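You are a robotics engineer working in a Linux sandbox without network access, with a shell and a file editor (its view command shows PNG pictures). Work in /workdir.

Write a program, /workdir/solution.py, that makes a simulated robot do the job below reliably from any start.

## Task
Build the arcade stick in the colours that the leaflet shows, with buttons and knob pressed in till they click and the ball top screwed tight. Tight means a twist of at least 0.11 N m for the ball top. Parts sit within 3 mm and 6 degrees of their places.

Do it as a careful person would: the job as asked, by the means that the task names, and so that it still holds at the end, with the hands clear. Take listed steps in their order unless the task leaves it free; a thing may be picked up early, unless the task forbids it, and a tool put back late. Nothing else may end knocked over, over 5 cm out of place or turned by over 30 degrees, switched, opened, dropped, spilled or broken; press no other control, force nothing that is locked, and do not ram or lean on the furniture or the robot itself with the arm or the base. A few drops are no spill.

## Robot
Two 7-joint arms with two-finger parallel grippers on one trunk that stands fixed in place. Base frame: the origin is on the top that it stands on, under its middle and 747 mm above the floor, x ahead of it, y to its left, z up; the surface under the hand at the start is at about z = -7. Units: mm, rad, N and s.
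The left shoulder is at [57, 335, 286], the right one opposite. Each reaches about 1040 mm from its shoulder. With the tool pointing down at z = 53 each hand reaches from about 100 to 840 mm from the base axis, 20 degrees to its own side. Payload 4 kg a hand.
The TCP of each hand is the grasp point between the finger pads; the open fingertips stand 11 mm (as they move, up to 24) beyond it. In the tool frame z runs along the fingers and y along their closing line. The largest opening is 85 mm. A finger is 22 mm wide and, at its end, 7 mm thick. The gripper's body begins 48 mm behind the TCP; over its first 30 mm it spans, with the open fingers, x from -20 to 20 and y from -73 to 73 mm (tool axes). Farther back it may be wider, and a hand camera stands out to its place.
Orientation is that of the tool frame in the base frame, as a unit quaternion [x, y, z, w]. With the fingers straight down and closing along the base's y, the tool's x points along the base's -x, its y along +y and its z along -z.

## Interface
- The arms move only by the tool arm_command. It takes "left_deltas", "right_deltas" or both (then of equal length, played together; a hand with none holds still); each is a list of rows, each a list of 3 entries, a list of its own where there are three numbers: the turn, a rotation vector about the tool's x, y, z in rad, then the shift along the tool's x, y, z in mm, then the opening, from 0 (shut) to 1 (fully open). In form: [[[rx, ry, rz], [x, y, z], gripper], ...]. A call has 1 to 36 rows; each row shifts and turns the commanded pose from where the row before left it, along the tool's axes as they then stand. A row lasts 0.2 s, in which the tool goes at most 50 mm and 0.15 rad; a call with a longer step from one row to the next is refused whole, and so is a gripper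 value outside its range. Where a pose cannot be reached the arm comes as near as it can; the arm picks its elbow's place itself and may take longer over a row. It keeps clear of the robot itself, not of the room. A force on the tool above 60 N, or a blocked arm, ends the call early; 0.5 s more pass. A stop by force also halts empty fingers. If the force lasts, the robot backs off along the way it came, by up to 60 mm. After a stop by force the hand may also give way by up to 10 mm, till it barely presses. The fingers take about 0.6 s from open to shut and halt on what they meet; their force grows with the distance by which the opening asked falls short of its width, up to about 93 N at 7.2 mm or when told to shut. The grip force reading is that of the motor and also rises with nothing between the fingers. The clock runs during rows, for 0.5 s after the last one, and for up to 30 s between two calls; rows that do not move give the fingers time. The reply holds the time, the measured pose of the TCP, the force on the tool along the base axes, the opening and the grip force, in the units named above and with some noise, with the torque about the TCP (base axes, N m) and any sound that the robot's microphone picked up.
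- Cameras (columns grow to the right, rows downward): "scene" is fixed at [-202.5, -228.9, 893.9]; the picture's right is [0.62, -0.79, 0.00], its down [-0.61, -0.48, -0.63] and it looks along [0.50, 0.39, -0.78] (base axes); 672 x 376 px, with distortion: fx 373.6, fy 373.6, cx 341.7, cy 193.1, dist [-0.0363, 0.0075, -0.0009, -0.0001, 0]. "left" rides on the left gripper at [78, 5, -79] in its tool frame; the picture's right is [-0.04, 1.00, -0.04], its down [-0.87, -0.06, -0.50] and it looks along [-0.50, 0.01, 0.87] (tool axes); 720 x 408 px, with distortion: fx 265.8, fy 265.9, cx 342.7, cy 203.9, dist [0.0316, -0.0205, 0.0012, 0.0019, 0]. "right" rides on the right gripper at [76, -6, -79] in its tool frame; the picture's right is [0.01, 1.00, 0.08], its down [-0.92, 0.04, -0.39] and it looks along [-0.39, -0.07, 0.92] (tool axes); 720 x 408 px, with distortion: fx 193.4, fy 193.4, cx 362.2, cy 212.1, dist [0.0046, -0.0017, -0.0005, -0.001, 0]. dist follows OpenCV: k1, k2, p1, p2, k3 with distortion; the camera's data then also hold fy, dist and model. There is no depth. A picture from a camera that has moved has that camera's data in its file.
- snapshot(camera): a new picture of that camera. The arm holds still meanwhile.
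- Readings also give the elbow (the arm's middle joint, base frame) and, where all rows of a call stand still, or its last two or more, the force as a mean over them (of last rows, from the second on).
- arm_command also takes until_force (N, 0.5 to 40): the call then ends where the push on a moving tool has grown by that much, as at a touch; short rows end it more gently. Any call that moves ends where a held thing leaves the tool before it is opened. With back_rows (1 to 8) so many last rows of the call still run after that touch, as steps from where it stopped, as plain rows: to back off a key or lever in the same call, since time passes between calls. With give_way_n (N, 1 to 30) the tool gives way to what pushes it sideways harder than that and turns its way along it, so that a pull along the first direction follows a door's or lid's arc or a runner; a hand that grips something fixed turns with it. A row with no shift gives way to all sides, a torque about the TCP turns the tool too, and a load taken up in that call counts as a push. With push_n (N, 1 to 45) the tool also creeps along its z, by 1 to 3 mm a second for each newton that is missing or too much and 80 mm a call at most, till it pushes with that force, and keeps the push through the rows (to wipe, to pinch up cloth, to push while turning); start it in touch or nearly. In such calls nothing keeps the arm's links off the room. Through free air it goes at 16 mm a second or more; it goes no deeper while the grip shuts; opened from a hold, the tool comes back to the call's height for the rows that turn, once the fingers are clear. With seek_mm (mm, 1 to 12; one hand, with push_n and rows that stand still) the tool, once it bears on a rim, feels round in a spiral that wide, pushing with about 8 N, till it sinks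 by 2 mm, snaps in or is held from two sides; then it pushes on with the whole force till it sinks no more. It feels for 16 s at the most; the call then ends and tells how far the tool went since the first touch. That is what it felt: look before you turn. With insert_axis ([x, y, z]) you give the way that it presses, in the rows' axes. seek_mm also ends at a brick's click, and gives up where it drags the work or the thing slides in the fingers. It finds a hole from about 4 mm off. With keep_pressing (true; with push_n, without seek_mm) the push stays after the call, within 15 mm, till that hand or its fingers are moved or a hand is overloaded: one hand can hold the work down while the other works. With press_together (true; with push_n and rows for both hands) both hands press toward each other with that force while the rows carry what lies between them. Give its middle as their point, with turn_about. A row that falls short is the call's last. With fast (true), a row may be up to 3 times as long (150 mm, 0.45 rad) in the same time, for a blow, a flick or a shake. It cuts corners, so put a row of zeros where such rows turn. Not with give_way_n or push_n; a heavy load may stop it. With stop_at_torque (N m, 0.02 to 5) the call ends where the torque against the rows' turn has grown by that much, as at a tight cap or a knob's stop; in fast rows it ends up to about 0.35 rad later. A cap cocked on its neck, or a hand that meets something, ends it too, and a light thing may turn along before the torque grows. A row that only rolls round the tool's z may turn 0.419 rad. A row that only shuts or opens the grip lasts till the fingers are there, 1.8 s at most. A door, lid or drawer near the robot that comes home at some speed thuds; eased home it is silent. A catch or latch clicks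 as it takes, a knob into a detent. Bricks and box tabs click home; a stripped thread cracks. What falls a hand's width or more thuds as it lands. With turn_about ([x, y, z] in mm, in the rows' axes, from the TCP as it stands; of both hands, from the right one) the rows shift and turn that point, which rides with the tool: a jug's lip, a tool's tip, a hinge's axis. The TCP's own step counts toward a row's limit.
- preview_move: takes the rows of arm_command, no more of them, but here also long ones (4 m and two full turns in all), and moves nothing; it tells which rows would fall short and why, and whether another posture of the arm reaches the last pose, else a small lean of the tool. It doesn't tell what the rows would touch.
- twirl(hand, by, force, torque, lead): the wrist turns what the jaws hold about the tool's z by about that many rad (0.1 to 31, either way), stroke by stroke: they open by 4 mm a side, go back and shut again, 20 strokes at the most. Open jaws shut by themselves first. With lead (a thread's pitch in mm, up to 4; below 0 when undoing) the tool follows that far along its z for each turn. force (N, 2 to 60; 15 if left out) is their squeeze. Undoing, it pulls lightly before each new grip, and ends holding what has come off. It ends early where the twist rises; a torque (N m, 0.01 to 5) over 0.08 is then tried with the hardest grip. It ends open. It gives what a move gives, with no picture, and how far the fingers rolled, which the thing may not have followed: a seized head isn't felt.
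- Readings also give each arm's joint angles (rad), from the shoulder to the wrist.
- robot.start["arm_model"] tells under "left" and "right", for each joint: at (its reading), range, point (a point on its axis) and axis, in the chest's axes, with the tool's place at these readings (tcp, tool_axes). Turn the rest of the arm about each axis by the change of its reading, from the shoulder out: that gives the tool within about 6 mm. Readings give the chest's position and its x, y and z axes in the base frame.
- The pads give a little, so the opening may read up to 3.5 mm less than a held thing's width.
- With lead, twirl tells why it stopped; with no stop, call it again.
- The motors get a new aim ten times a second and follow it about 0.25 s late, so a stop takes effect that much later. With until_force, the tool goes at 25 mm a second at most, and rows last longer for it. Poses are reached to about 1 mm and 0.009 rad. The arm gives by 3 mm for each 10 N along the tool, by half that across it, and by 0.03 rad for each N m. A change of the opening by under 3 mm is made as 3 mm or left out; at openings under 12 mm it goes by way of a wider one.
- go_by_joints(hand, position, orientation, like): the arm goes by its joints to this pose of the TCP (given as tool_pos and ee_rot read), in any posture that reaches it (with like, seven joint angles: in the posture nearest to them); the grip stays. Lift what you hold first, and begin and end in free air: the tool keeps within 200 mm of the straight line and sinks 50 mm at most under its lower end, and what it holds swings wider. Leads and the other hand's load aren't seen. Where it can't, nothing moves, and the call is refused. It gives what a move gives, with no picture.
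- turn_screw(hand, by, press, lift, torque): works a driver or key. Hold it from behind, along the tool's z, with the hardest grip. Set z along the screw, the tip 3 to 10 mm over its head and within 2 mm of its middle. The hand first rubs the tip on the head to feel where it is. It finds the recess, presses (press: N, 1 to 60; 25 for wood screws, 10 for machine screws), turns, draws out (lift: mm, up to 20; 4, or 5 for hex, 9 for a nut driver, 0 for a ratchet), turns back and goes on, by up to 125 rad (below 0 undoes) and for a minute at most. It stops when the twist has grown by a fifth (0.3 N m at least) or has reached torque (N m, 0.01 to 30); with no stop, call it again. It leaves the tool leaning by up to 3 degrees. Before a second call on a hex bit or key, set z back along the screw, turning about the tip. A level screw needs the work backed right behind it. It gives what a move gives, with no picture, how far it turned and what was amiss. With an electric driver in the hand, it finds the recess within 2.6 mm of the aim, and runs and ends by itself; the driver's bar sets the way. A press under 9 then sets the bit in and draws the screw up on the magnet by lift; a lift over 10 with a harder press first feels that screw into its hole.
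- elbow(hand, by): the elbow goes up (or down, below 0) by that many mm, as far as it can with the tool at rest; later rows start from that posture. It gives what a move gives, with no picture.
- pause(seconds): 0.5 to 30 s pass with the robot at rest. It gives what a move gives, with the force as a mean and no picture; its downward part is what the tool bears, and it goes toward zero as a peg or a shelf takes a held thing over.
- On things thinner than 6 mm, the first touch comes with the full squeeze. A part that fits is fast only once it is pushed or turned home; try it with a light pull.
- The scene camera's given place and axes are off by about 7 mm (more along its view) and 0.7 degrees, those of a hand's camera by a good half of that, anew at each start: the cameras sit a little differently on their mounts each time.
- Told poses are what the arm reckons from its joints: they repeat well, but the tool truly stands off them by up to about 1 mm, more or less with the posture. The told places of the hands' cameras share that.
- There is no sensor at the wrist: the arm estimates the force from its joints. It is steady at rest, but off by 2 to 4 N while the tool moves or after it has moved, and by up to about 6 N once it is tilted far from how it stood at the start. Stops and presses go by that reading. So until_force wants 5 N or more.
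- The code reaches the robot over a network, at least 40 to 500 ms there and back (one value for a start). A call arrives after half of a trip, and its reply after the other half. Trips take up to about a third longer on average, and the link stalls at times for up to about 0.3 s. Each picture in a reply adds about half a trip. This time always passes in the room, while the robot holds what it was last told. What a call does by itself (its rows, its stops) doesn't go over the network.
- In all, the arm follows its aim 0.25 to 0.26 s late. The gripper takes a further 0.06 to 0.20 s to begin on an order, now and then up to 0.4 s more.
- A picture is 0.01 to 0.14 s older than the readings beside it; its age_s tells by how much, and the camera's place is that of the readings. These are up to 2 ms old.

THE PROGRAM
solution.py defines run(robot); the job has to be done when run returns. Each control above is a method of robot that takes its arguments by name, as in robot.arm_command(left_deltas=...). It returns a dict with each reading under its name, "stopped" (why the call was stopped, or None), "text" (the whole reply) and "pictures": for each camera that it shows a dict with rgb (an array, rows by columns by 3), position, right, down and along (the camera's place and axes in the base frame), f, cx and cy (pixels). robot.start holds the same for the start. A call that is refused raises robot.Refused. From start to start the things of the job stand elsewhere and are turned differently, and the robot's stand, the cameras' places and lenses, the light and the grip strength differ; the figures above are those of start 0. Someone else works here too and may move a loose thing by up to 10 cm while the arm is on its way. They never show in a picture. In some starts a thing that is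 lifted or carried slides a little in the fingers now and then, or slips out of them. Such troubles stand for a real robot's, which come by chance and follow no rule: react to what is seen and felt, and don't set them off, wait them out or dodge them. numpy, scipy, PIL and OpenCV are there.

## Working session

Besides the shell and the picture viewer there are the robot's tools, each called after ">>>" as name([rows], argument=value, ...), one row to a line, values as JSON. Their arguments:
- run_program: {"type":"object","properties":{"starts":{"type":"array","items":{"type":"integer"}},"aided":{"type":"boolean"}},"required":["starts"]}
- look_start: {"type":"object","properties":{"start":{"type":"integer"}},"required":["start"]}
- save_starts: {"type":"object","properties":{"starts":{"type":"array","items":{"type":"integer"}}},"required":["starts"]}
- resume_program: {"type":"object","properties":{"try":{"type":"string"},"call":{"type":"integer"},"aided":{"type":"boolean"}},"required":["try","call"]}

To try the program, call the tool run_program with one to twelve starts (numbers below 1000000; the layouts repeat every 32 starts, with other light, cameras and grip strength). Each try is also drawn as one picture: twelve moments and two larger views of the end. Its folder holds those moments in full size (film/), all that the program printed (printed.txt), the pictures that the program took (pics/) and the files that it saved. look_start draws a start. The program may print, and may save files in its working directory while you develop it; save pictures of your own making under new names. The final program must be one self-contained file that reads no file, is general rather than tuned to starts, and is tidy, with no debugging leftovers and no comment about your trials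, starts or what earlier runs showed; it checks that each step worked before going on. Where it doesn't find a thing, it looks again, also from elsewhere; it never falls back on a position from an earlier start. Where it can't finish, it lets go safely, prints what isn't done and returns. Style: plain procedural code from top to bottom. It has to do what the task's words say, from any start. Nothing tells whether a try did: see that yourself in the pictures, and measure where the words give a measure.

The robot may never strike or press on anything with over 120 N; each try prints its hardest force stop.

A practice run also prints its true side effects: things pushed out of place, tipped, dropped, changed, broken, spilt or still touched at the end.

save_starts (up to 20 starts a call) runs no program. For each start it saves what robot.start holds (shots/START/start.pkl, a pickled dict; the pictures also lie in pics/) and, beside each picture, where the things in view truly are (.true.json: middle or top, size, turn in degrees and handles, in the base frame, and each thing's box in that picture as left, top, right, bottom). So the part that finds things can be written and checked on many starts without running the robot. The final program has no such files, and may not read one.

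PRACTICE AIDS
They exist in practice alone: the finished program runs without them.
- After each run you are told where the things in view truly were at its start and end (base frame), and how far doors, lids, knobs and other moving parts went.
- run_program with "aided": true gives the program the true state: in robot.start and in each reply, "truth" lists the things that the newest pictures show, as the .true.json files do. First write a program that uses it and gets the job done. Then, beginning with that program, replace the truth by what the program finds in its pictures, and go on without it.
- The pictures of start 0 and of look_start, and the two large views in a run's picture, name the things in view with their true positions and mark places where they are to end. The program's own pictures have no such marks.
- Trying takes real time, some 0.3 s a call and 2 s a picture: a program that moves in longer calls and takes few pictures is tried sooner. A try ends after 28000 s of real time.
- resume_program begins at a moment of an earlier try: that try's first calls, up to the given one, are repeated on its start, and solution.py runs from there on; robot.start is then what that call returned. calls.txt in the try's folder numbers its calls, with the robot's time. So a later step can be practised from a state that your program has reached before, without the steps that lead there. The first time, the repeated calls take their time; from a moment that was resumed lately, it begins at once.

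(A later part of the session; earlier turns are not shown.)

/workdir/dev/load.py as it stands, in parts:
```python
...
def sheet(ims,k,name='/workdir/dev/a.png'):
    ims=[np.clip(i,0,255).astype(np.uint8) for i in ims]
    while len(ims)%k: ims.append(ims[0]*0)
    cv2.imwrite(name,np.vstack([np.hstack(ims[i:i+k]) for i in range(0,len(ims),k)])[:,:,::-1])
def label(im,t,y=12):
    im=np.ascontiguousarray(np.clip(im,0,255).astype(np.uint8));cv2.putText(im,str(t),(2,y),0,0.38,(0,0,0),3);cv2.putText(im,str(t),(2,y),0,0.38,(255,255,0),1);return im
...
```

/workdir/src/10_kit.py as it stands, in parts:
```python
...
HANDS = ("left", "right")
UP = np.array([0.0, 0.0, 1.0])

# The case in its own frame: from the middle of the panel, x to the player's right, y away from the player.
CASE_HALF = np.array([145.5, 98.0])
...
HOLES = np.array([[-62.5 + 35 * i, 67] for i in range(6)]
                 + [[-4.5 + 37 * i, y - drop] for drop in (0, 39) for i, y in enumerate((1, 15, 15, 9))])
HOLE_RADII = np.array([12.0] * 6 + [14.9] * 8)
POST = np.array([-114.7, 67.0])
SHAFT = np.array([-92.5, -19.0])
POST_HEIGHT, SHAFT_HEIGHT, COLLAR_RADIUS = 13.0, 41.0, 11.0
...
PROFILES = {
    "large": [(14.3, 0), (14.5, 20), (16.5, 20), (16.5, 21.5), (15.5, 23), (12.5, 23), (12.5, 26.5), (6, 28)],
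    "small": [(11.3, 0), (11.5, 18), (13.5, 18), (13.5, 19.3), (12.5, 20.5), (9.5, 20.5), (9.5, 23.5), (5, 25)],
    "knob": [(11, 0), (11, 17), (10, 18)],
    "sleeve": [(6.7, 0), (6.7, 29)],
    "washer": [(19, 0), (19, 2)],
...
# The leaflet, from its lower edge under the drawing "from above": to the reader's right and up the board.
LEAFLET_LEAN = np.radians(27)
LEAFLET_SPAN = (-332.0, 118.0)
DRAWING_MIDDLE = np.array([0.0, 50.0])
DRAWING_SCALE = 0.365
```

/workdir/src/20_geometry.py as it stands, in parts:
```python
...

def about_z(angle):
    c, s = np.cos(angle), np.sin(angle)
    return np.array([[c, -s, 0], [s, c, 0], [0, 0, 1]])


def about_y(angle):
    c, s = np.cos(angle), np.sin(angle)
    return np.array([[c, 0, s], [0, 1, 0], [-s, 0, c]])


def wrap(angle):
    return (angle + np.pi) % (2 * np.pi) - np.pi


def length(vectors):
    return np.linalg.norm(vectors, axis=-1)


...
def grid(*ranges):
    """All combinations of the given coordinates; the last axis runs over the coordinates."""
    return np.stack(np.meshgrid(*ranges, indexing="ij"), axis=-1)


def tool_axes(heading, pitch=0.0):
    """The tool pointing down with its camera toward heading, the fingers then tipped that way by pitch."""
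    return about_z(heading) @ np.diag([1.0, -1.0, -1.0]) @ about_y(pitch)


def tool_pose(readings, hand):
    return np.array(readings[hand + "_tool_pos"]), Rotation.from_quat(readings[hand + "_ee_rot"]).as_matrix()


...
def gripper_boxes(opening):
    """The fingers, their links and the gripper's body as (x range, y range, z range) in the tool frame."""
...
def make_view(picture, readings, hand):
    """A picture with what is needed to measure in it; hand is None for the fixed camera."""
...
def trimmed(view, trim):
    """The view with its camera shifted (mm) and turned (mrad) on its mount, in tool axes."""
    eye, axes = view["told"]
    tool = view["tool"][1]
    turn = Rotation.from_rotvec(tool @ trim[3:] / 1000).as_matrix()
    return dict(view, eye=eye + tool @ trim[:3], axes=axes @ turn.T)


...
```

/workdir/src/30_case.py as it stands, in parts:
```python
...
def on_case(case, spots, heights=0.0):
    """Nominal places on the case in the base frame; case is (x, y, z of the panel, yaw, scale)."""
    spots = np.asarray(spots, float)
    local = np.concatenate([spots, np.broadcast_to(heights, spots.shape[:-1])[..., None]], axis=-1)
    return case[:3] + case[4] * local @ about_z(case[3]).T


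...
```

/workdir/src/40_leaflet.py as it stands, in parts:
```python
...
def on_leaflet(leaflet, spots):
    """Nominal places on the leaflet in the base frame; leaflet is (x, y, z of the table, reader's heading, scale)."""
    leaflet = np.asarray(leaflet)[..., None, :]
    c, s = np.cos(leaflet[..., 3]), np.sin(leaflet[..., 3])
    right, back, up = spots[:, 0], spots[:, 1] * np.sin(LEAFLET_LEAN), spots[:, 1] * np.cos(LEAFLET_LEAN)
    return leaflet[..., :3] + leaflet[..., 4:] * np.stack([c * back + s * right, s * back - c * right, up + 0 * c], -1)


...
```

```bash
cd /workdir && sed -i 's/LEAFLET_LEAN = np.radians(27)/LEAFLET_LEAN = np.radians(29.5)/; s/DRAWING_MIDDLE = np.array(\[0.0, 50.0\])/DRAWING_MIDDLE = np.array([0.0, 51.5])/' src/10_kit.py && python3 -c "
exec(open('dev/load.py').read())
ims=[]
for s in [0,2,9,12,15,25]:
    P=pickle.load(open(f'runs/009_start{s}/pics.pkl','rb'))
    print(s,[(p['hand'][0],p['tag'],tuple(np.round(p['tool'][0]).astype(int)) if 'tool' in p else None) for p in P][:12], pickle.load(open(f'dev/cal_{s}.pkl','rb')))
    ims.append(label(P[2]['rgb'],s))
sheet(ims,2)
" | cut -c1-900; cat solution.py | tail -30
```

```text
0 [('l', 'survey', (np.int64(317), np.int64(24), np.int64(330))), ('l', 'survey', (np.int64(486), np.int64(32), np.int64(380))), ('l', 'survey', (np.int64(475), np.int64(219), np.int64(330))), ('l', 'survey', (np.int64(562), np.int64(465), np.int64(380))), ('l', 'survey', (np.int64(331), np.int64(457), np.int64(330))), ('l', 'survey', (np.int64(-90), np.int64(590), np.int64(330))), ('l', 'survey', (np.int64(251), np.int64(659), np.int64(330))), ('r', 'survey', (np.int64(250), np.int64(-660), np.int64(331))), ('r', 'survey', (np.int64(-90), np.int64(-589), np.int64(330))), ('r', 'survey', (np.int64(332), np.int64(-457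), np.int64(330))), ('r', 'survey', (np.int64(562), np.int64(-464), np.int64(379))), ('r', 'survey', (np.int64(475), np.int64(-218), np.int64(330)))] (array([344.22, 180.56,  43.84,  -1.61,   1.  ]), {'left': array([-0.77,  3.23, -3.36, -5.29, -0.04,  2.62]), 'right': array([
2 [('l', 'survey', (np.int64(317), np.int64(24), np.int64(330))), ('l', 'survey', (np.int64(486), np.int64(32), np.int64(380))), ('l', 'survey', (np.int64(475), np.int64(219), np.int64(330))), ('l', 'survey', (np.int64(562), np.int64(464), np.int64(380))), ('l', 'survey', (np.int64(332), np.int64(456), np.int64(330))), ('l', 'survey', (np.int64(-90), np.int64(590), np.int64(330))), ('l', 'survey', (np.int64(251), np.int64(659), np.int64(330))), ('r', 'survey', (np.int64(250), np.int64(-660), np.int64(330))), ('r', 'survey', (np.int64(-90), np.int64(-590), np.int64(330))), ('r', 'survey', (np.int64(332), np.int64(-457), np.int64(330))), ('r', 'survey', (np.int64(562), np.int64(-464), np.int64(380))), ('r', 'survey', (np.int64(476), np.int64(-219), np.int64(330)))] (array([217.75, -21.79,  46.74,  -3.06,   0.98]), {'left': array([ 1.43,  4.87, -1.7 , -7.44,  3.21, -9.26]), 'right': array([
9 [('l', 'survey', (np.int64(317), np.int64(24), np.int64(330))), ('l', 'survey', (np.int64(486), np.int64(32), np.int64(380))), ('l', 'survey', (np.int64(476), np.int64(218), np.int64(330))), ('l', 'survey', (np.int64(562), np.int64(465), np.int64(380))), ('l', 'survey', (np.int64(332), np.int64(457), np.int64(330))), ('l', 'survey', (np.int64(-90), np.int64(590), np.int64(330))), ('l', 'survey', (np.int64(250), np.int64(659), np.int64(330))), ('r', 'survey', (np.int64(250), np.int64(-659), np.int64(330))), ('r', 'survey', (np.int64(-90), np.int64(-590), np.int64(330))), ('r', 'survey', (np.int64(332), np.int64(-457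), np.int64(330))), ('r', 'survey', (np.int64(562), np.int64(-465), np.int64(380))), ('r', 'survey', (np.int64(476), np.int64(-218), np.int64(330)))] (array([ 321.72, -150.52,   49.79,   -1.45,    1.03]), {'left': array([ 1.  , -4.07, -2.18,  2.07, -4.24, -1.14]), 'right': ar
12 [('l', 'survey', (np.int64(317), np.int64(24), np.int64(330))), ('l', 'survey', (np.int64(486), np.int64(31), np.int64(380))), ('l', 'survey', (np.int64(476), np.int64(219), np.int64(330))), ('l', 'survey', (np.int64(562), np.int64(464), np.int64(380))), ('l', 'survey', (np.int64(332), np.int64(457), np.int64(330))), ('l', 'survey', (np.int64(-90), np.int64(590), np.int64(330))), ('l', 'survey', (np.int64(250), np.int64(659), np.int64(330))), ('r', 'survey', (np.int64(250), np.int64(-659), np.int64(329))), ('r', 'survey', (np.int64(-90), np.int64(-590), np.int64(330))), ('r', 'survey', (np.int64(332), np.int64(-457), np.int64(330))), ('r', 'survey', (np.int64(562), np.int64(-465), np.int64(380))), ('r', 'survey', (np.int64(476), np.int64(-219), np.int64(330)))] (array([299.81,  12.21,  40.7 ,  -1.61,   0.97]), {'left': array([  0.04,   4.74,   4.15,  -5.94,   0.77, -11.7 ]), 'right': 
15 [('l', 'survey', (np.int64(317), np.int64(24), np.int64(330))), ('l', 'survey', (np.int64(486), np.int64(31), np.int64(380))), ('l', 'survey', (np.int64(475), np.int64(219), np.int64(330))), ('l', 'survey', (np.int64(562), np.int64(465), np.int64(380))), ('l', 'survey', (np.int64(332), np.int64(457), np.int64(330))), ('l', 'survey', (np.int64(-90), np.int64(590), np.int64(330))), ('l', 'survey', (np.int64(250), np.int64(659), np.int64(330))), ('r', 'survey', (np.int64(250), np.int64(-659), np.int64(330))), ('r', 'survey', (np.int64(-90), np.int64(-589), np.int64(330))), ('r', 'survey', (np.int64(332), np.int64(-457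), np.int64(330))), ('r', 'survey', (np.int64(562), np.int64(-464), np.int64(380))), ('r', 'survey', (np.int64(476), np.int64(-219), np.int64(330)))] (array([343.41, 368.14,  40.97,   1.52,   1.  ]), {'left': array([-3.99,  3.83,  1.99, -0.05,  0.45, -2.44]), 'right': array(
25 [('l', 'survey', (np.int64(317), np.int64(23), np.int64(330))), ('l', 'survey', (np.int64(486), np.int64(31), np.int64(380))), ('l', 'survey', (np.int64(475), np.int64(219), np.int64(330))), ('l', 'survey', (np.int64(562), np.int64(465), np.int64(380))), ('l', 'survey', (np.int64(332), np.int64(457), np.int64(330))), ('l', 'survey', (np.int64(-90), np.int64(590), np.int64(330))), ('l', 'survey', (np.int64(250), np.int64(659), np.int64(330))), ('r', 'survey', (np.int64(373), np.int64(-518), np.int64(337))), ('r', 'survey', (np.int64(378), np.int64(-517), np.int64(345))), ('r', 'survey', (np.int64(332), np.int64(-457), np.int64(330))), ('r', 'survey', (np.int64(524), np.int64(-416), np.int64(352))), ('r', 'survey', (np.int64(476), np.int64(-219), np.int64(330)))] (array([398.59, 302.96,  41.75,   3.1 ,   0.98]), {'left': array([ 3.64,  4.72, -3.62, -1.43,  1.  , -0.1 ]), 'right': array(
    S['r']=robot.arm_command(**{h+'_deltas':rows},**k);return pose(S['r'],h)[0]
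def to(robot,h,p,w,step=40,**k):
    d=np.array(p,float)-pose(S['r'],h)[0]
    return rel(robot,h,d,w,int(np.linalg.norm(d)//step+1),**k)
def hp(heading,pitch=0): return Rz(heading)@np.diag([1.,-1,-1])@Ry(pitch)
def station(robot,h,az,r,z,turn,pitch):
    s=1 if h=='left' else -1
    a=np.radians(az)*s
    return goj(robot,h,np.r_[SH[h][:2]+r*np.array([np.cos(a),np.sin(a)]),z],hp(a+s*np.radians(turn),np.radians(pitch)))
def run(robot):
    S['r']=robot.start
    station(robot,'right',60,300,330,0,0)
    for h in ['left','right']:
        L=[(-50,400,330,45,0),(-35,520,380,35,50),(-15,430,330,15,10),(15,520,380,-15,50),(25,300,330,0,0),(120,300,330,0,5),(60,380,330,0,20)]
        for st in (L if h=='left' else L[::-1]):
            station(robot,h,*st) and snap(robot,h,'survey')
    if abs(robot.start['left_tool_pos'][1]-614.7)<1:
        goj(robot,'right',[330,0,330],hp(1.57,1.75))
        for hd in [0,-1.57]:
            goj(robot,'left',[330,200,260],hp(hd))
            for w in [45,0]:
                rel(robot,'left',[0,0,0],w)
                p=snap(robot,'right','hand');p['other']=pose(S['r'],'left')
        snap(robot,'scene')
_run=run
def run(robot):
    import contextlib,traceback
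    with open('log.txt','w') as f, contextlib.redirect_stdout(f):
        try: _run(robot)
        except Exception: traceback.print_exc(file=f)
```

View /workdir/dev/a.png

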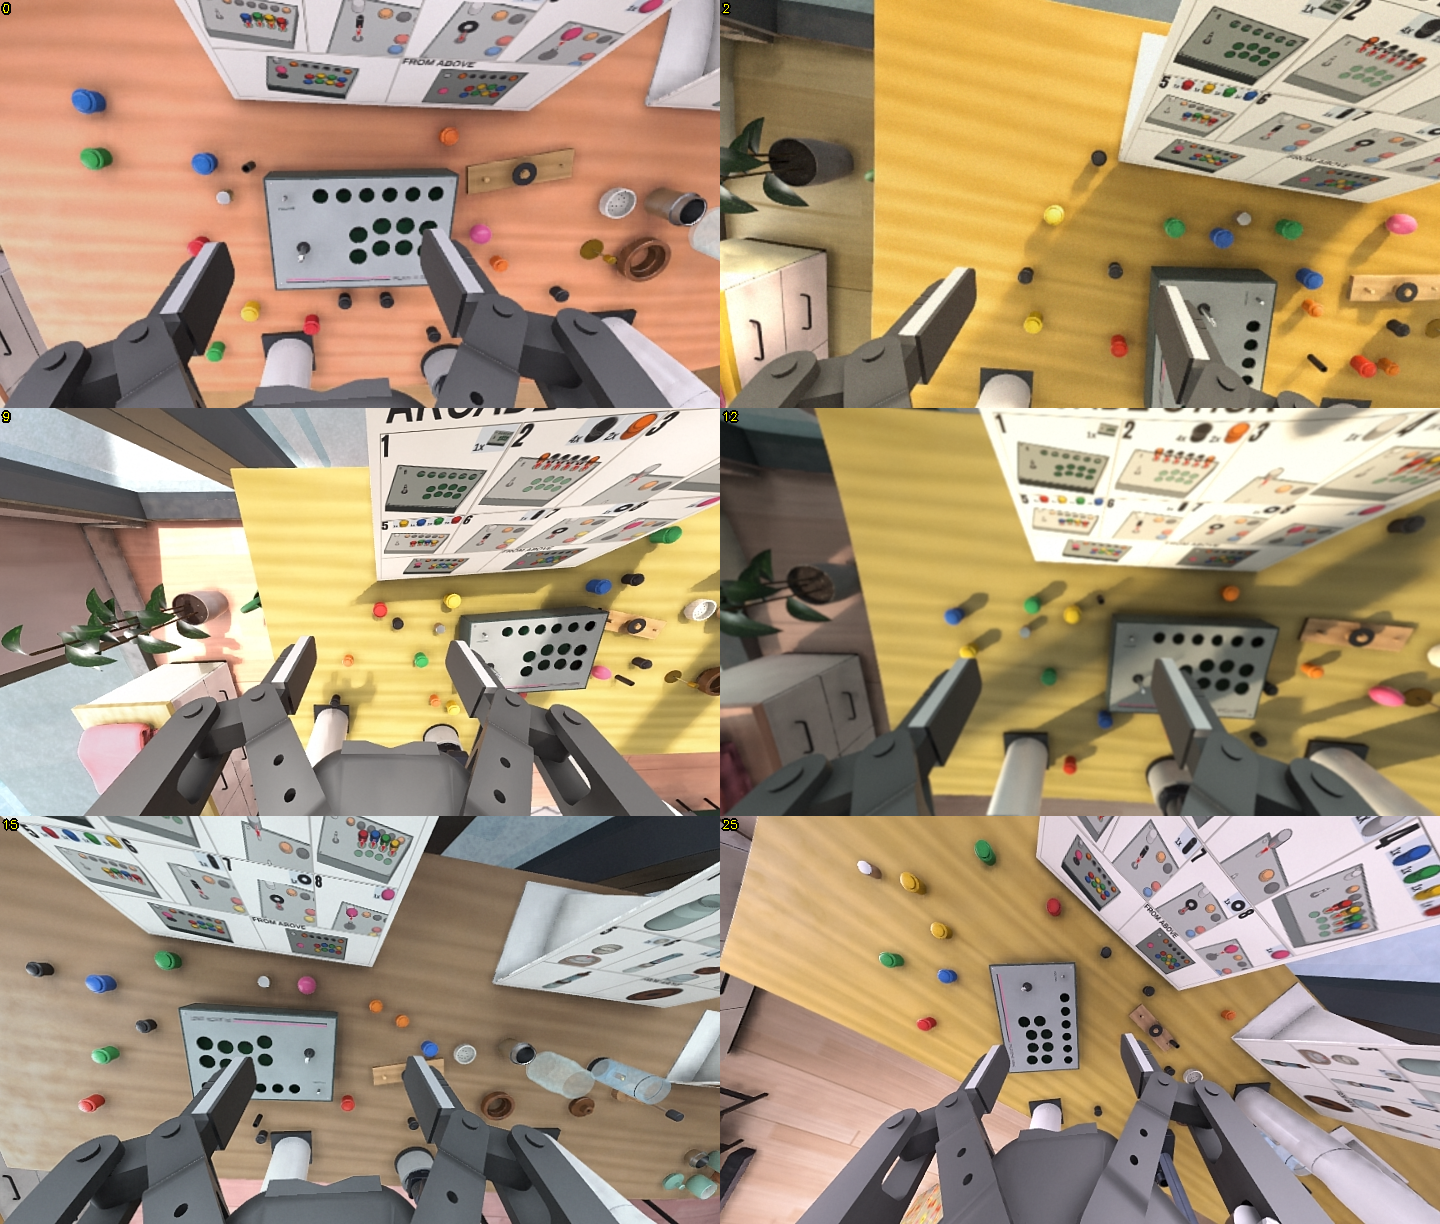

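```bash
cd /workdir && df -h . | tail -1; ls runs/009_start0 runs/009_start0/pics | head -30; head -5 runs/009_start0/calls.txt | cut -c1-200; cat runs/009_start0/pics/$(ls runs/009_start0/pics | grep -v true | grep json | sed -n 5p) | head -c 700; python3 -c "
import pickle,numpy as np
S=set()
for s in range(32):
    st=pickle.load(open(f'shots/{s}/start.pkl','rb'))
    print(s,np.round(st['left_tool_pos']),np.round(st['right_tool_pos']),np.round(st['left_joint angles'],1),np.round(st['right_joint angles'],1),st['chest position']) if s in (0,1,2,3,5,9,15,25) else 0
    S.add(tuple(np.round(st['chest position'])))
print(S)
"
```

```text
/dev/vda        252G  1.8G   80G   3% /
runs/009_start0:
calls.txt
film
film.png
log.txt
pics
pics.pkl
printed.txt
solution.py

runs/009_start0/pics:
000_left.json
000_left.png
000_right.json
000_right.png
000_scene.json
000_scene.png
005_left.json
005_left.png
007_left.json
007_left.png
010_left.json
010_left.png
013_left.json
013_left.png
015_left.json
015_left.png
018_left.json
018_left.png
020_left.json
1 7.5 s go_by_joints
2 13.1 s go_by_joints
3 13.3 s snapshot
4 17.1 s go_by_joints
5 17.3 s snapshot
{"position": [475.5, 28.8, 490.2], "right": [-0.0586, -0.9983, -0.0105], "down": [-0.937, 0.0587, -0.3443], "along": [0.3442, -0.0103, -0.9389], "f": 265.8, "cx": 342.7, "cy": 203.9, "fy": 265.9, "dist": [0.0316, -0.0205, 0.0012, 0.0019, 0], "model": "radial", "age_s": 0.026}0 [433. 615. 244.] [375.  11. 318.] [-0.5  0.4  0.2  1.5 -0.1  1.2 -2.4] [0.8 0.4 0.  1.4 0.  1.4 2.3] [-0.0, -0.1, 285.9]
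1 [459.  32. 248.] [ 367. -277.  350.] [ 0.5  0.5 -0.2  1.4  0.1  1.3  2.4] [ 2.  -0.5  1.2  1.7  0.5  1.6  2.3] [-0.0, 0.0, 285.7]
2 [452.  82. 334.] [ 463. -286.  298.] [ 0.3  0.4 -0.4  1.3  0.1  1.5  2.5] [-0.7  0.7 -1.5  1.6  0.7  1.5  2.4] [0.1, -0.2, 285.8]
3 [445. 116. 261.] [ 483. -249.  293.] [ 0.1  0.4 -0.6  1.6  0.2  1.2  2.4] [-0.5  0.6 -1.2  1.5  0.5  1.4  2.5] [-0.0, 0.1, 285.8]
5 [376.  15. 279.] [ 448. -309.  328.] [ 0.8  0.4 -0.   1.5  0.   1.3  2.4] [-0.8  0.6 -1.5  1.5  0.6  1.5  2.5] [-0.2, -0.0, 285.8]
9 [375.  26. 277.] [ 370. -274.  323.] [ 0.5  0.4 -0.4  1.5  0.2  1.3  2.2] [ 2.1 -0.5  1.3  1.8  0.5  1.5  2.3] [-0.1, -0.1, 285.8]
15 [412. 458. 335.] [375.  26. 348.] [ 0.5  0.2  1.1  1.6 -0.2  1.4 -2.5] [ 0.8  0.4  0.   1.2 -0.   1.5  2.3] [0.1, 0.0, 285.8]
25 [444. 525. 294.] [376. -28. 294.] [-0.   0.3  0.6  1.5 -0.2  1.3 -2.5] [ 0.7  0.3 -0.1  1.5  0.   1.3  2.3] [-0.1, -0.2, 286.0]
{(np.float64(-0.0), np.float64(-0.0), np.float64(286.0))}
```

```bash
cd /workdir && python3 - <<'EOF'
import re
p='src/20_geometry.py'; s=open(p).read()
a=s.index('def about_z'); b=s.index('def wrap')
s=s[:a]+'''def about(axis, angles):
    """Rotation matrices about a coordinate axis, for one angle or an array of them."""
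    first, second = (axis + 1) % 3, (axis + 2) % 3
    matrices = np.zeros(np.shape(angles) + (3, 3))
    matrices[..., axis, axis] = 1
    matrices[..., first, first] = matrices[..., second, second] = np.cos(angles)
    matrices[..., second, first], matrices[..., first, second] = np.sin(angles), -np.sin(angles)
    return matrices


'''+s[b:]
open(p,'w').write(s)
import glob
for p in glob.glob('src/*.py'):
    s=open(p).read(); s=s.replace('about_z(','about(Z, ').replace('about_y(','about(Y, '); open(p,'w').write(s)
p='src/10_kit.py'; s=open(p).read()
s=s.replace('UP = np.array([0.0, 0.0, 1.0])\n','''X, Y, Z = 0, 1, 2
UP = np.array([0.0, 0.0, 1.0])

# The robot.
SHOULDERS = {"left": np.array([60, 330, 285.9]), "right": np.array([60, -330, 285.9])}
JOINT_SIGNS = {"left": np.array([-1, 1, 1, 1, 1, 1, 1]), "right": np.array([1, 1, -1, 1, -1, 1, -1])}
JOINT_LOW = np.array([-3.05, -2.19, -3.05, 0.2, -3.05, -2.04, -2.7])
JOINT_HIGH = np.array([3.05, 2.19, 3.05, 2.53, 3.05, 2.04, 2.7])
UPPER_ARM, FOREARM, WRIST_TO_TCP = 420.8, 314.4, 309.5
FULL_OPENING, FINGER_HALF_WIDTH = 85.0, 11.0
PITCHES = np.radians(np.arange(-24, 57, 8))
HEADINGS = np.radians(np.arange(0, 360, 15))
''')
open(p,'w').write(s)
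EOF
cat > src/60_arms.py <<'EOF'
# ---------------------------------------------------------------- where the arms can go

def arm_frames(hand, joints):
    """The elbow, the wrist, the TCP and the tool's axes for an array of joint angles."""
    q = np.moveaxis(joints * JOINT_SIGNS[hand], -1, 0)
    upper = about(Z, q[0]) @ about(Y, q[1])
    fore = upper @ about(Z, q[2]) @ about(Y, q[3])
    axes = fore @ about(Z, q[4]) @ about(Y, q[5]) @ about(Z, q[6] + np.pi)
    elbow = SHOULDERS[hand] + UPPER_ARM * upper[..., Z]
    wrist = elbow + FOREARM * fore[..., Z]
    return elbow, wrist, wrist + WRIST_TO_TCP * axes[..., Z], axes


def solve_joints(hand, tcp, axes, swivel):
    """Joint angles for an array of tool poses, with the third joint at swivel; out of range where out of reach."""
    x, y, z = np.moveaxis(tcp - WRIST_TO_TCP * axes[..., Z] - SHOULDERS[hand], -1, 0)
    bend = np.arccos(np.clip((x * x + y * y + z * z - UPPER_ARM ** 2 - FOREARM ** 2) / (2 * UPPER_ARM * FOREARM), -1, 1))
    out, aside = FOREARM * np.sin(bend) * np.cos(swivel), FOREARM * np.sin(bend) * np.sin(swivel)
    spare = np.sqrt(np.maximum(x * x + y * y - aside ** 2, 0))
    swing = wrap(np.arctan2(y, x) - np.arctan2(aside, spare))
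    lean = np.arctan2(spare, z) - np.arctan2(out, UPPER_ARM + FOREARM * np.cos(bend))
    rest = (about(Z, swing) @ about(Y, lean) @ about(Z, swivel) @ about(Y, bend)).swapaxes(-1, -2) @ axes
    twist, nod = np.arctan2(rest[..., Y, Z], rest[..., X, Z]), np.arccos(np.clip(rest[..., Z, Z], -1, 1))
    flipped = abs(twist) > 2
    twist, nod = np.where(flipped, wrap(twist + np.pi), twist), np.where(flipped, -nod, nod)
    rest = (about(Z, twist) @ about(Y, nod)).swapaxes(-1, -2) @ rest
    roll = np.arctan2(rest[..., Y, X], rest[..., X, X])
    return np.stack([swing, lean, swivel + 0 * x, bend * (spare > 0), twist, nod, roll], axis=-1) * JOINT_SIGNS[hand]


def strain(joints):
    """A cost that grows as joints near their ends, and is infinite at them."""
    room = np.minimum(joints - JOINT_LOW, JOINT_HIGH - joints)
    return np.where(room.min(axis=-1) > 0.06, 8 * (np.maximum(0.4 - room, 0) ** 2).sum(axis=-1), np.inf)


def arm_points(hand, joints, opening, load=None):
    """Points along the arm and all over the hand and its load, and how thick the robot is around each."""
    elbow, wrist, tcp, axes = arm_frames(hand, joints)
    limbs = np.concatenate([np.linspace((SHOULDERS[hand] + elbow) / 2, elbow, 3, endpoint=False, axis=-2),
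                            np.linspace(elbow, wrist, 5, endpoint=False, axis=-2),
                            np.linspace(wrist, tcp - 150 * axes[..., Z], 4, axis=-2)], axis=-2)
    cameras = [((62, 105), (-22, 22), (-110, -68)), ((45, 75), (-45, 45), (-185, -142))]
    local = [grid(*(np.linspace(*span, int(np.ptp(span) / 30) + 2) for span in box)).reshape(-1, 3)
             for box in gripper_boxes(opening) + cameras]
    local = np.vstack(local + ([] if load is None else [load]))
    points = np.concatenate([limbs, tcp[..., None, :] + local @ axes.swapaxes(-1, -2)], axis=-2)
    return points, np.r_[np.full(limbs.shape[-2], 48.0), np.zeros(len(local))]


def block(middle, half, radius=0.0, axes=np.eye(3), berth=12.0):
    """An obstacle: a box grown sideways by radius, from which the robot would rather stay berth away."""
    return {"middle": np.array(middle, float), "half": np.array(half, float), "radius": radius, "axes": axes,
            "berth": berth}


def column(foot, radius, height, berth=12.0):
    return block(foot + UP * height / 2, UP * height / 2, radius, berth=berth)


def leeway(points, thickness, obstacles):
    """How much of each obstacle's berth a set of points leaves: 1 if all of it, below 0 if they touch."""
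    shares = []
    for obstacle in obstacles:
        x, y, z = np.moveaxis(abs((points - obstacle["middle"]) @ obstacle["axes"]) - obstacle["half"], -1, 0)
        aside = np.where((x > 0) & (y > 0), np.hypot(x, y), np.maximum(x, y)) - obstacle["radius"]
        shares.append((np.maximum(aside, z) - thickness).min(axis=-1) / obstacle["berth"])
    return np.minimum(np.stack(shares, axis=-1), 1)


def trunk_blocks():
    """The arms' pedestals and the fixed camera's mast."""
    blocks = [column(np.zeros(3), 48, 80, 20), block([-18, 0, 98], [92, 25, 18], berth=20),
              block([-100, 0, 500], [0, 0, 420], 18, about(Y, -0.245), 40)]
    for shoulder in SHOULDERS.values():
        blocks += [column(shoulder * [1, 1, 0], 47, 330, 25), block(shoulder * [1, 1, 0], [55, 55, 6])]
    return blocks


def room_blocks(job):
    """The table, the leaflet, and all that may stand in line with the leaflet or behind it."""
    leaflet = job["leaflet"]
    leaning = about(Z, leaflet[3]) @ about(Y, LEAFLET_LEAN)
    middle = on_leaflet(leaflet, np.array([[np.mean(LEAFLET_SPAN), 165]]))[0]
    return [block(UP * (job["table"] - 500), [3000, 3000, 500], berth=4),
            block(middle + leaning[:, X] * 60, [60, np.ptp(LEAFLET_SPAN) / 2 + 20, 190], axes=leaning, berth=30),
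            block(middle + leaning[:, X] * 620, [500, 3000, 500], axes=leaning, berth=160),
            block(leaflet[:3] + about(Z, leaflet[3])[:, X] * 700, [500, 3000, 3000], axes=about(Z, leaflet[3]), berth=90)]


def case_blocks(case, built):
    """The case and all that stands on its panel."""
    scale = case[4]
    standing = [(HOLES[place], HOLE_RADII[place] + 1.5, 8) for place in range(len(HOLES)) if place in built]
    standing += [(POST, 11, 20) if "knob" in built else (POST, 6, POST_HEIGHT),
                 (SHAFT, 18, 70) if "ball" in built else (SHAFT, 9, SHAFT_HEIGHT)]
    body = block(on_case(case, [0, 0], -25), (np.r_[CASE_HALF + 3, 25]) * scale, axes=about(Z, case[3]), berth=6)
    return [body] + [column(on_case(case, spot), radius * scale, height * scale) for spot, radius, height in standing]


def part_block(part, scale):
    radius, height = np.max(PROFILES[part["shape"]], axis=0) * scale
    return column(part["foot"], radius, height)


def obstacles_for(job, hand, but=None):
    """All that this arm has to keep clear of, but for one loose part."""
    other = HANDS[hand == "left"]
    limbs = arm_points(other, joints_of(job, other), 0)[0][:12]
    tcp, axes = tool_pose(job["readings"], other)
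    blocks = trunk_blocks() + room_blocks(job) + [block(point, UP * 50, 50, berth=50) for point in limbs]
    blocks.append(block(tcp + axes @ [30, 0, -80], [75, 75, 105], axes=axes, berth=50))
    if job["case"] is not None:
        blocks += case_blocks(job["case"], job["built"])
        blocks += [part_block(part, job["case"][4]) for part in job["parts"] if part is not but]
    return blocks


def joints_of(job, hand):
    return np.array(job["readings"][hand + "_joint angles"])


def ways_to(job, hand, spot, offsets, opening, obstacles, rise=0.0):
    """Rates the ways of bringing a point of the tool (one offset for each pitch) to spot, from rise above it.

    Returns the costs and the joint angles at the top, both by pitch and heading.
    """
    axes = tool_axes(HEADINGS[None], PITCHES[:, None])
    tcp = spot - (axes @ np.broadcast_to(offsets, (len(PITCHES), 3))[:, None, :, None])[..., 0]
    swivels = (0.0, -0.5, 0.5, -1.0, 1.0)
    low, top = (np.array([solve_joints(hand, tcp + UP * lift, axes, swivel) for swivel in swivels]) for lift in (0, rise))
    costs = (strain(low) + strain(top) + 0.3 * abs(low[..., 2]) + 0.1 * low[..., 4] ** 2
             + (np.maximum(abs(top - low) - 0.4, 0) ** 2).sum(axis=-1) * 20 + 0.02 * low[..., 6] ** 2)
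    best = costs.argmin(axis=0)[None, ..., None]
    low, top = (np.take_along_axis(joints, best, axis=0)[0] for joints in (low, top))
    costs = costs.min(axis=0)
    usable = np.isfinite(costs)
    if usable.any():
        room = np.minimum(*(leeway(*arm_points(hand, joints[usable], opening), obstacles) for joints in (low, top)))
        costs[usable] += np.where(room.min(axis=-1) > 0, 2 * ((1 - room) ** 2).sum(axis=-1), np.inf)
    return costs, top


def cheapest(costs):
    return np.unravel_index(np.argmin(costs), np.shape(costs))


def route(job, hand, goal):
    """Postures through which the arm gets to the goal's joint angles as clear of everything as it can."""
    start, obstacles = joints_of(job, hand), obstacles_for(job, hand)

    def room(joints):
        return leeway(*arm_points(hand, joints, job["opening"][hand], job["load"][hand]), obstacles)

    def raised(joints, lift):
        tcp, axes = arm_frames(hand, joints)[2:]
        return solve_joints(hand, tcp + UP * lift, axes, (joints * JOINT_SIGNS[hand])[2])

    def drawn_in(joints, lean, bend):
        return np.r_[joints[0], np.array([lean, 0, bend, 0, min(np.pi - lean - bend, 1.9)]) * JOINT_SIGNS[hand][1:6], 0]

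    middle = (start + goal) / 2
    detours = [[]] + [[raised(middle, lift)] for lift in (50, 120)]
    detours += [[raised(start, lift), raised(goal, lift)] for lift in (60, 150)]
    for lean, bend in ((0.35, 1.5), (0.1, 1.7), (0.5, 0.9), (-0.1, 1.5)):
        detours += [[drawn_in(joints, lean, bend) for joints in stops] for stops in ([middle], [start], [goal], [start, goal])]
    wanted = 0.8 * room(np.array([start, goal])).min(axis=0)
    best_lack, best = np.inf, None
    for detour in detours:
        stops = [start] + detour + [goal]
        if all(np.isfinite(strain(joints)) for joints in detour):
            path = np.vstack([np.linspace(a, b, int(abs(b - a).max() / 0.05) + 2) for a, b in zip(stops, stops[1:])])
            lack = (wanted - room(path)).max()
            if lack < best_lack:
                best_lack, best = lack, stops
            if lack <= 0:
                break
    return [joints for a, b in zip(best, best[1:]) for joints in np.linspace(a, b, int(abs(b - a)[0] / 1.3) + 2)[1:]]


EOF
cat > src/70_moves.py <<'EOF'
# ---------------------------------------------------------------- moving and looking

class Setback(Exception):
    """A step did not go as meant."""


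def take_reply(job, hand, reply):
    """Notes the readings; after a stop, later rows start from where the tool got."""
    job["readings"] = reply
    job["heard"] += str(reply.get("heard") or "")
    if reply["stopped"]:
        job["aim"][hand] = tool_pose(reply, hand)
    return reply["stopped"]


def move(job, hand, target, opening=None, step=40.0, **options):
    """Moves the TCP straight to target. Returns why the arm stopped early, or None."""
    position, axes = job["aim"][hand]
    job["aim"][hand] = (target, axes)
    if opening is not None:
        job["opening"][hand] = opening
    count = min(int(length(target - position) / step) + 1, 36)
    row = [[0, 0, 0], ((target - position) @ axes / count).tolist(), job["opening"][hand] / FULL_OPENING]
    return take_reply(job, hand, job["robot"].arm_command(**{hand + "_deltas": [row] * count}, **options))


def shift(job, hand, by, **options):
    return move(job, hand, job["aim"][hand][0] + by, **options)


def set_fingers(job, hand, opening):
    shift(job, hand, np.zeros(3), opening=opening)


def travel(job, hand, goal):
    """Takes the arm through free air to the goal's joint angles."""
    for joints in route(job, hand, goal):
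        tcp, axes = arm_frames(hand, joints)[2:]
        try:
            reply = job["robot"].go_by_joints(hand=hand, position=tcp.tolist(), like=joints.tolist(),
                                              orientation=Rotation.from_matrix(axes).as_quat().tolist())
        except job["robot"].Refused as refusal:
            raise Setback(f"the {hand} arm found no way: {refusal}")
        job["aim"][hand] = (tcp, axes)
        if take_reply(job, hand, reply):
            raise Setback(f"the {hand} arm stopped on its way: {reply['stopped']}")


def park(job, hand):
    """Draws the arm in and up, turned away from the work."""
    outward = np.sign(SHOULDERS[hand][Y])
    swings = outward * np.radians([90, 110, 70, 130, 150, 50, 165])
    joints = np.array([[swing, 0.05, 0, 1.65, 0, np.pi - 1.7, 0] for swing in swings]) * JOINT_SIGNS[hand]
    room = leeway(*arm_points(hand, joints, FULL_OPENING), room_blocks(job)).min(axis=-1)
    travel(job, hand, joints[room.argmax()])


def bring_in(job, hand):
    """Makes room for this arm to work."""
    if job["working"] != hand:
        park(job, HANDS[hand == "left"])
        job["working"] = hand


def look(job, hand):
    """A new view from the hand's camera."""
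    picture = job["robot"].snapshot(camera=hand)["pictures"][hand]
    return trimmed(make_view(picture, job["readings"], hand), job["trims"][hand])


EOF
```

```text
(no output)
```

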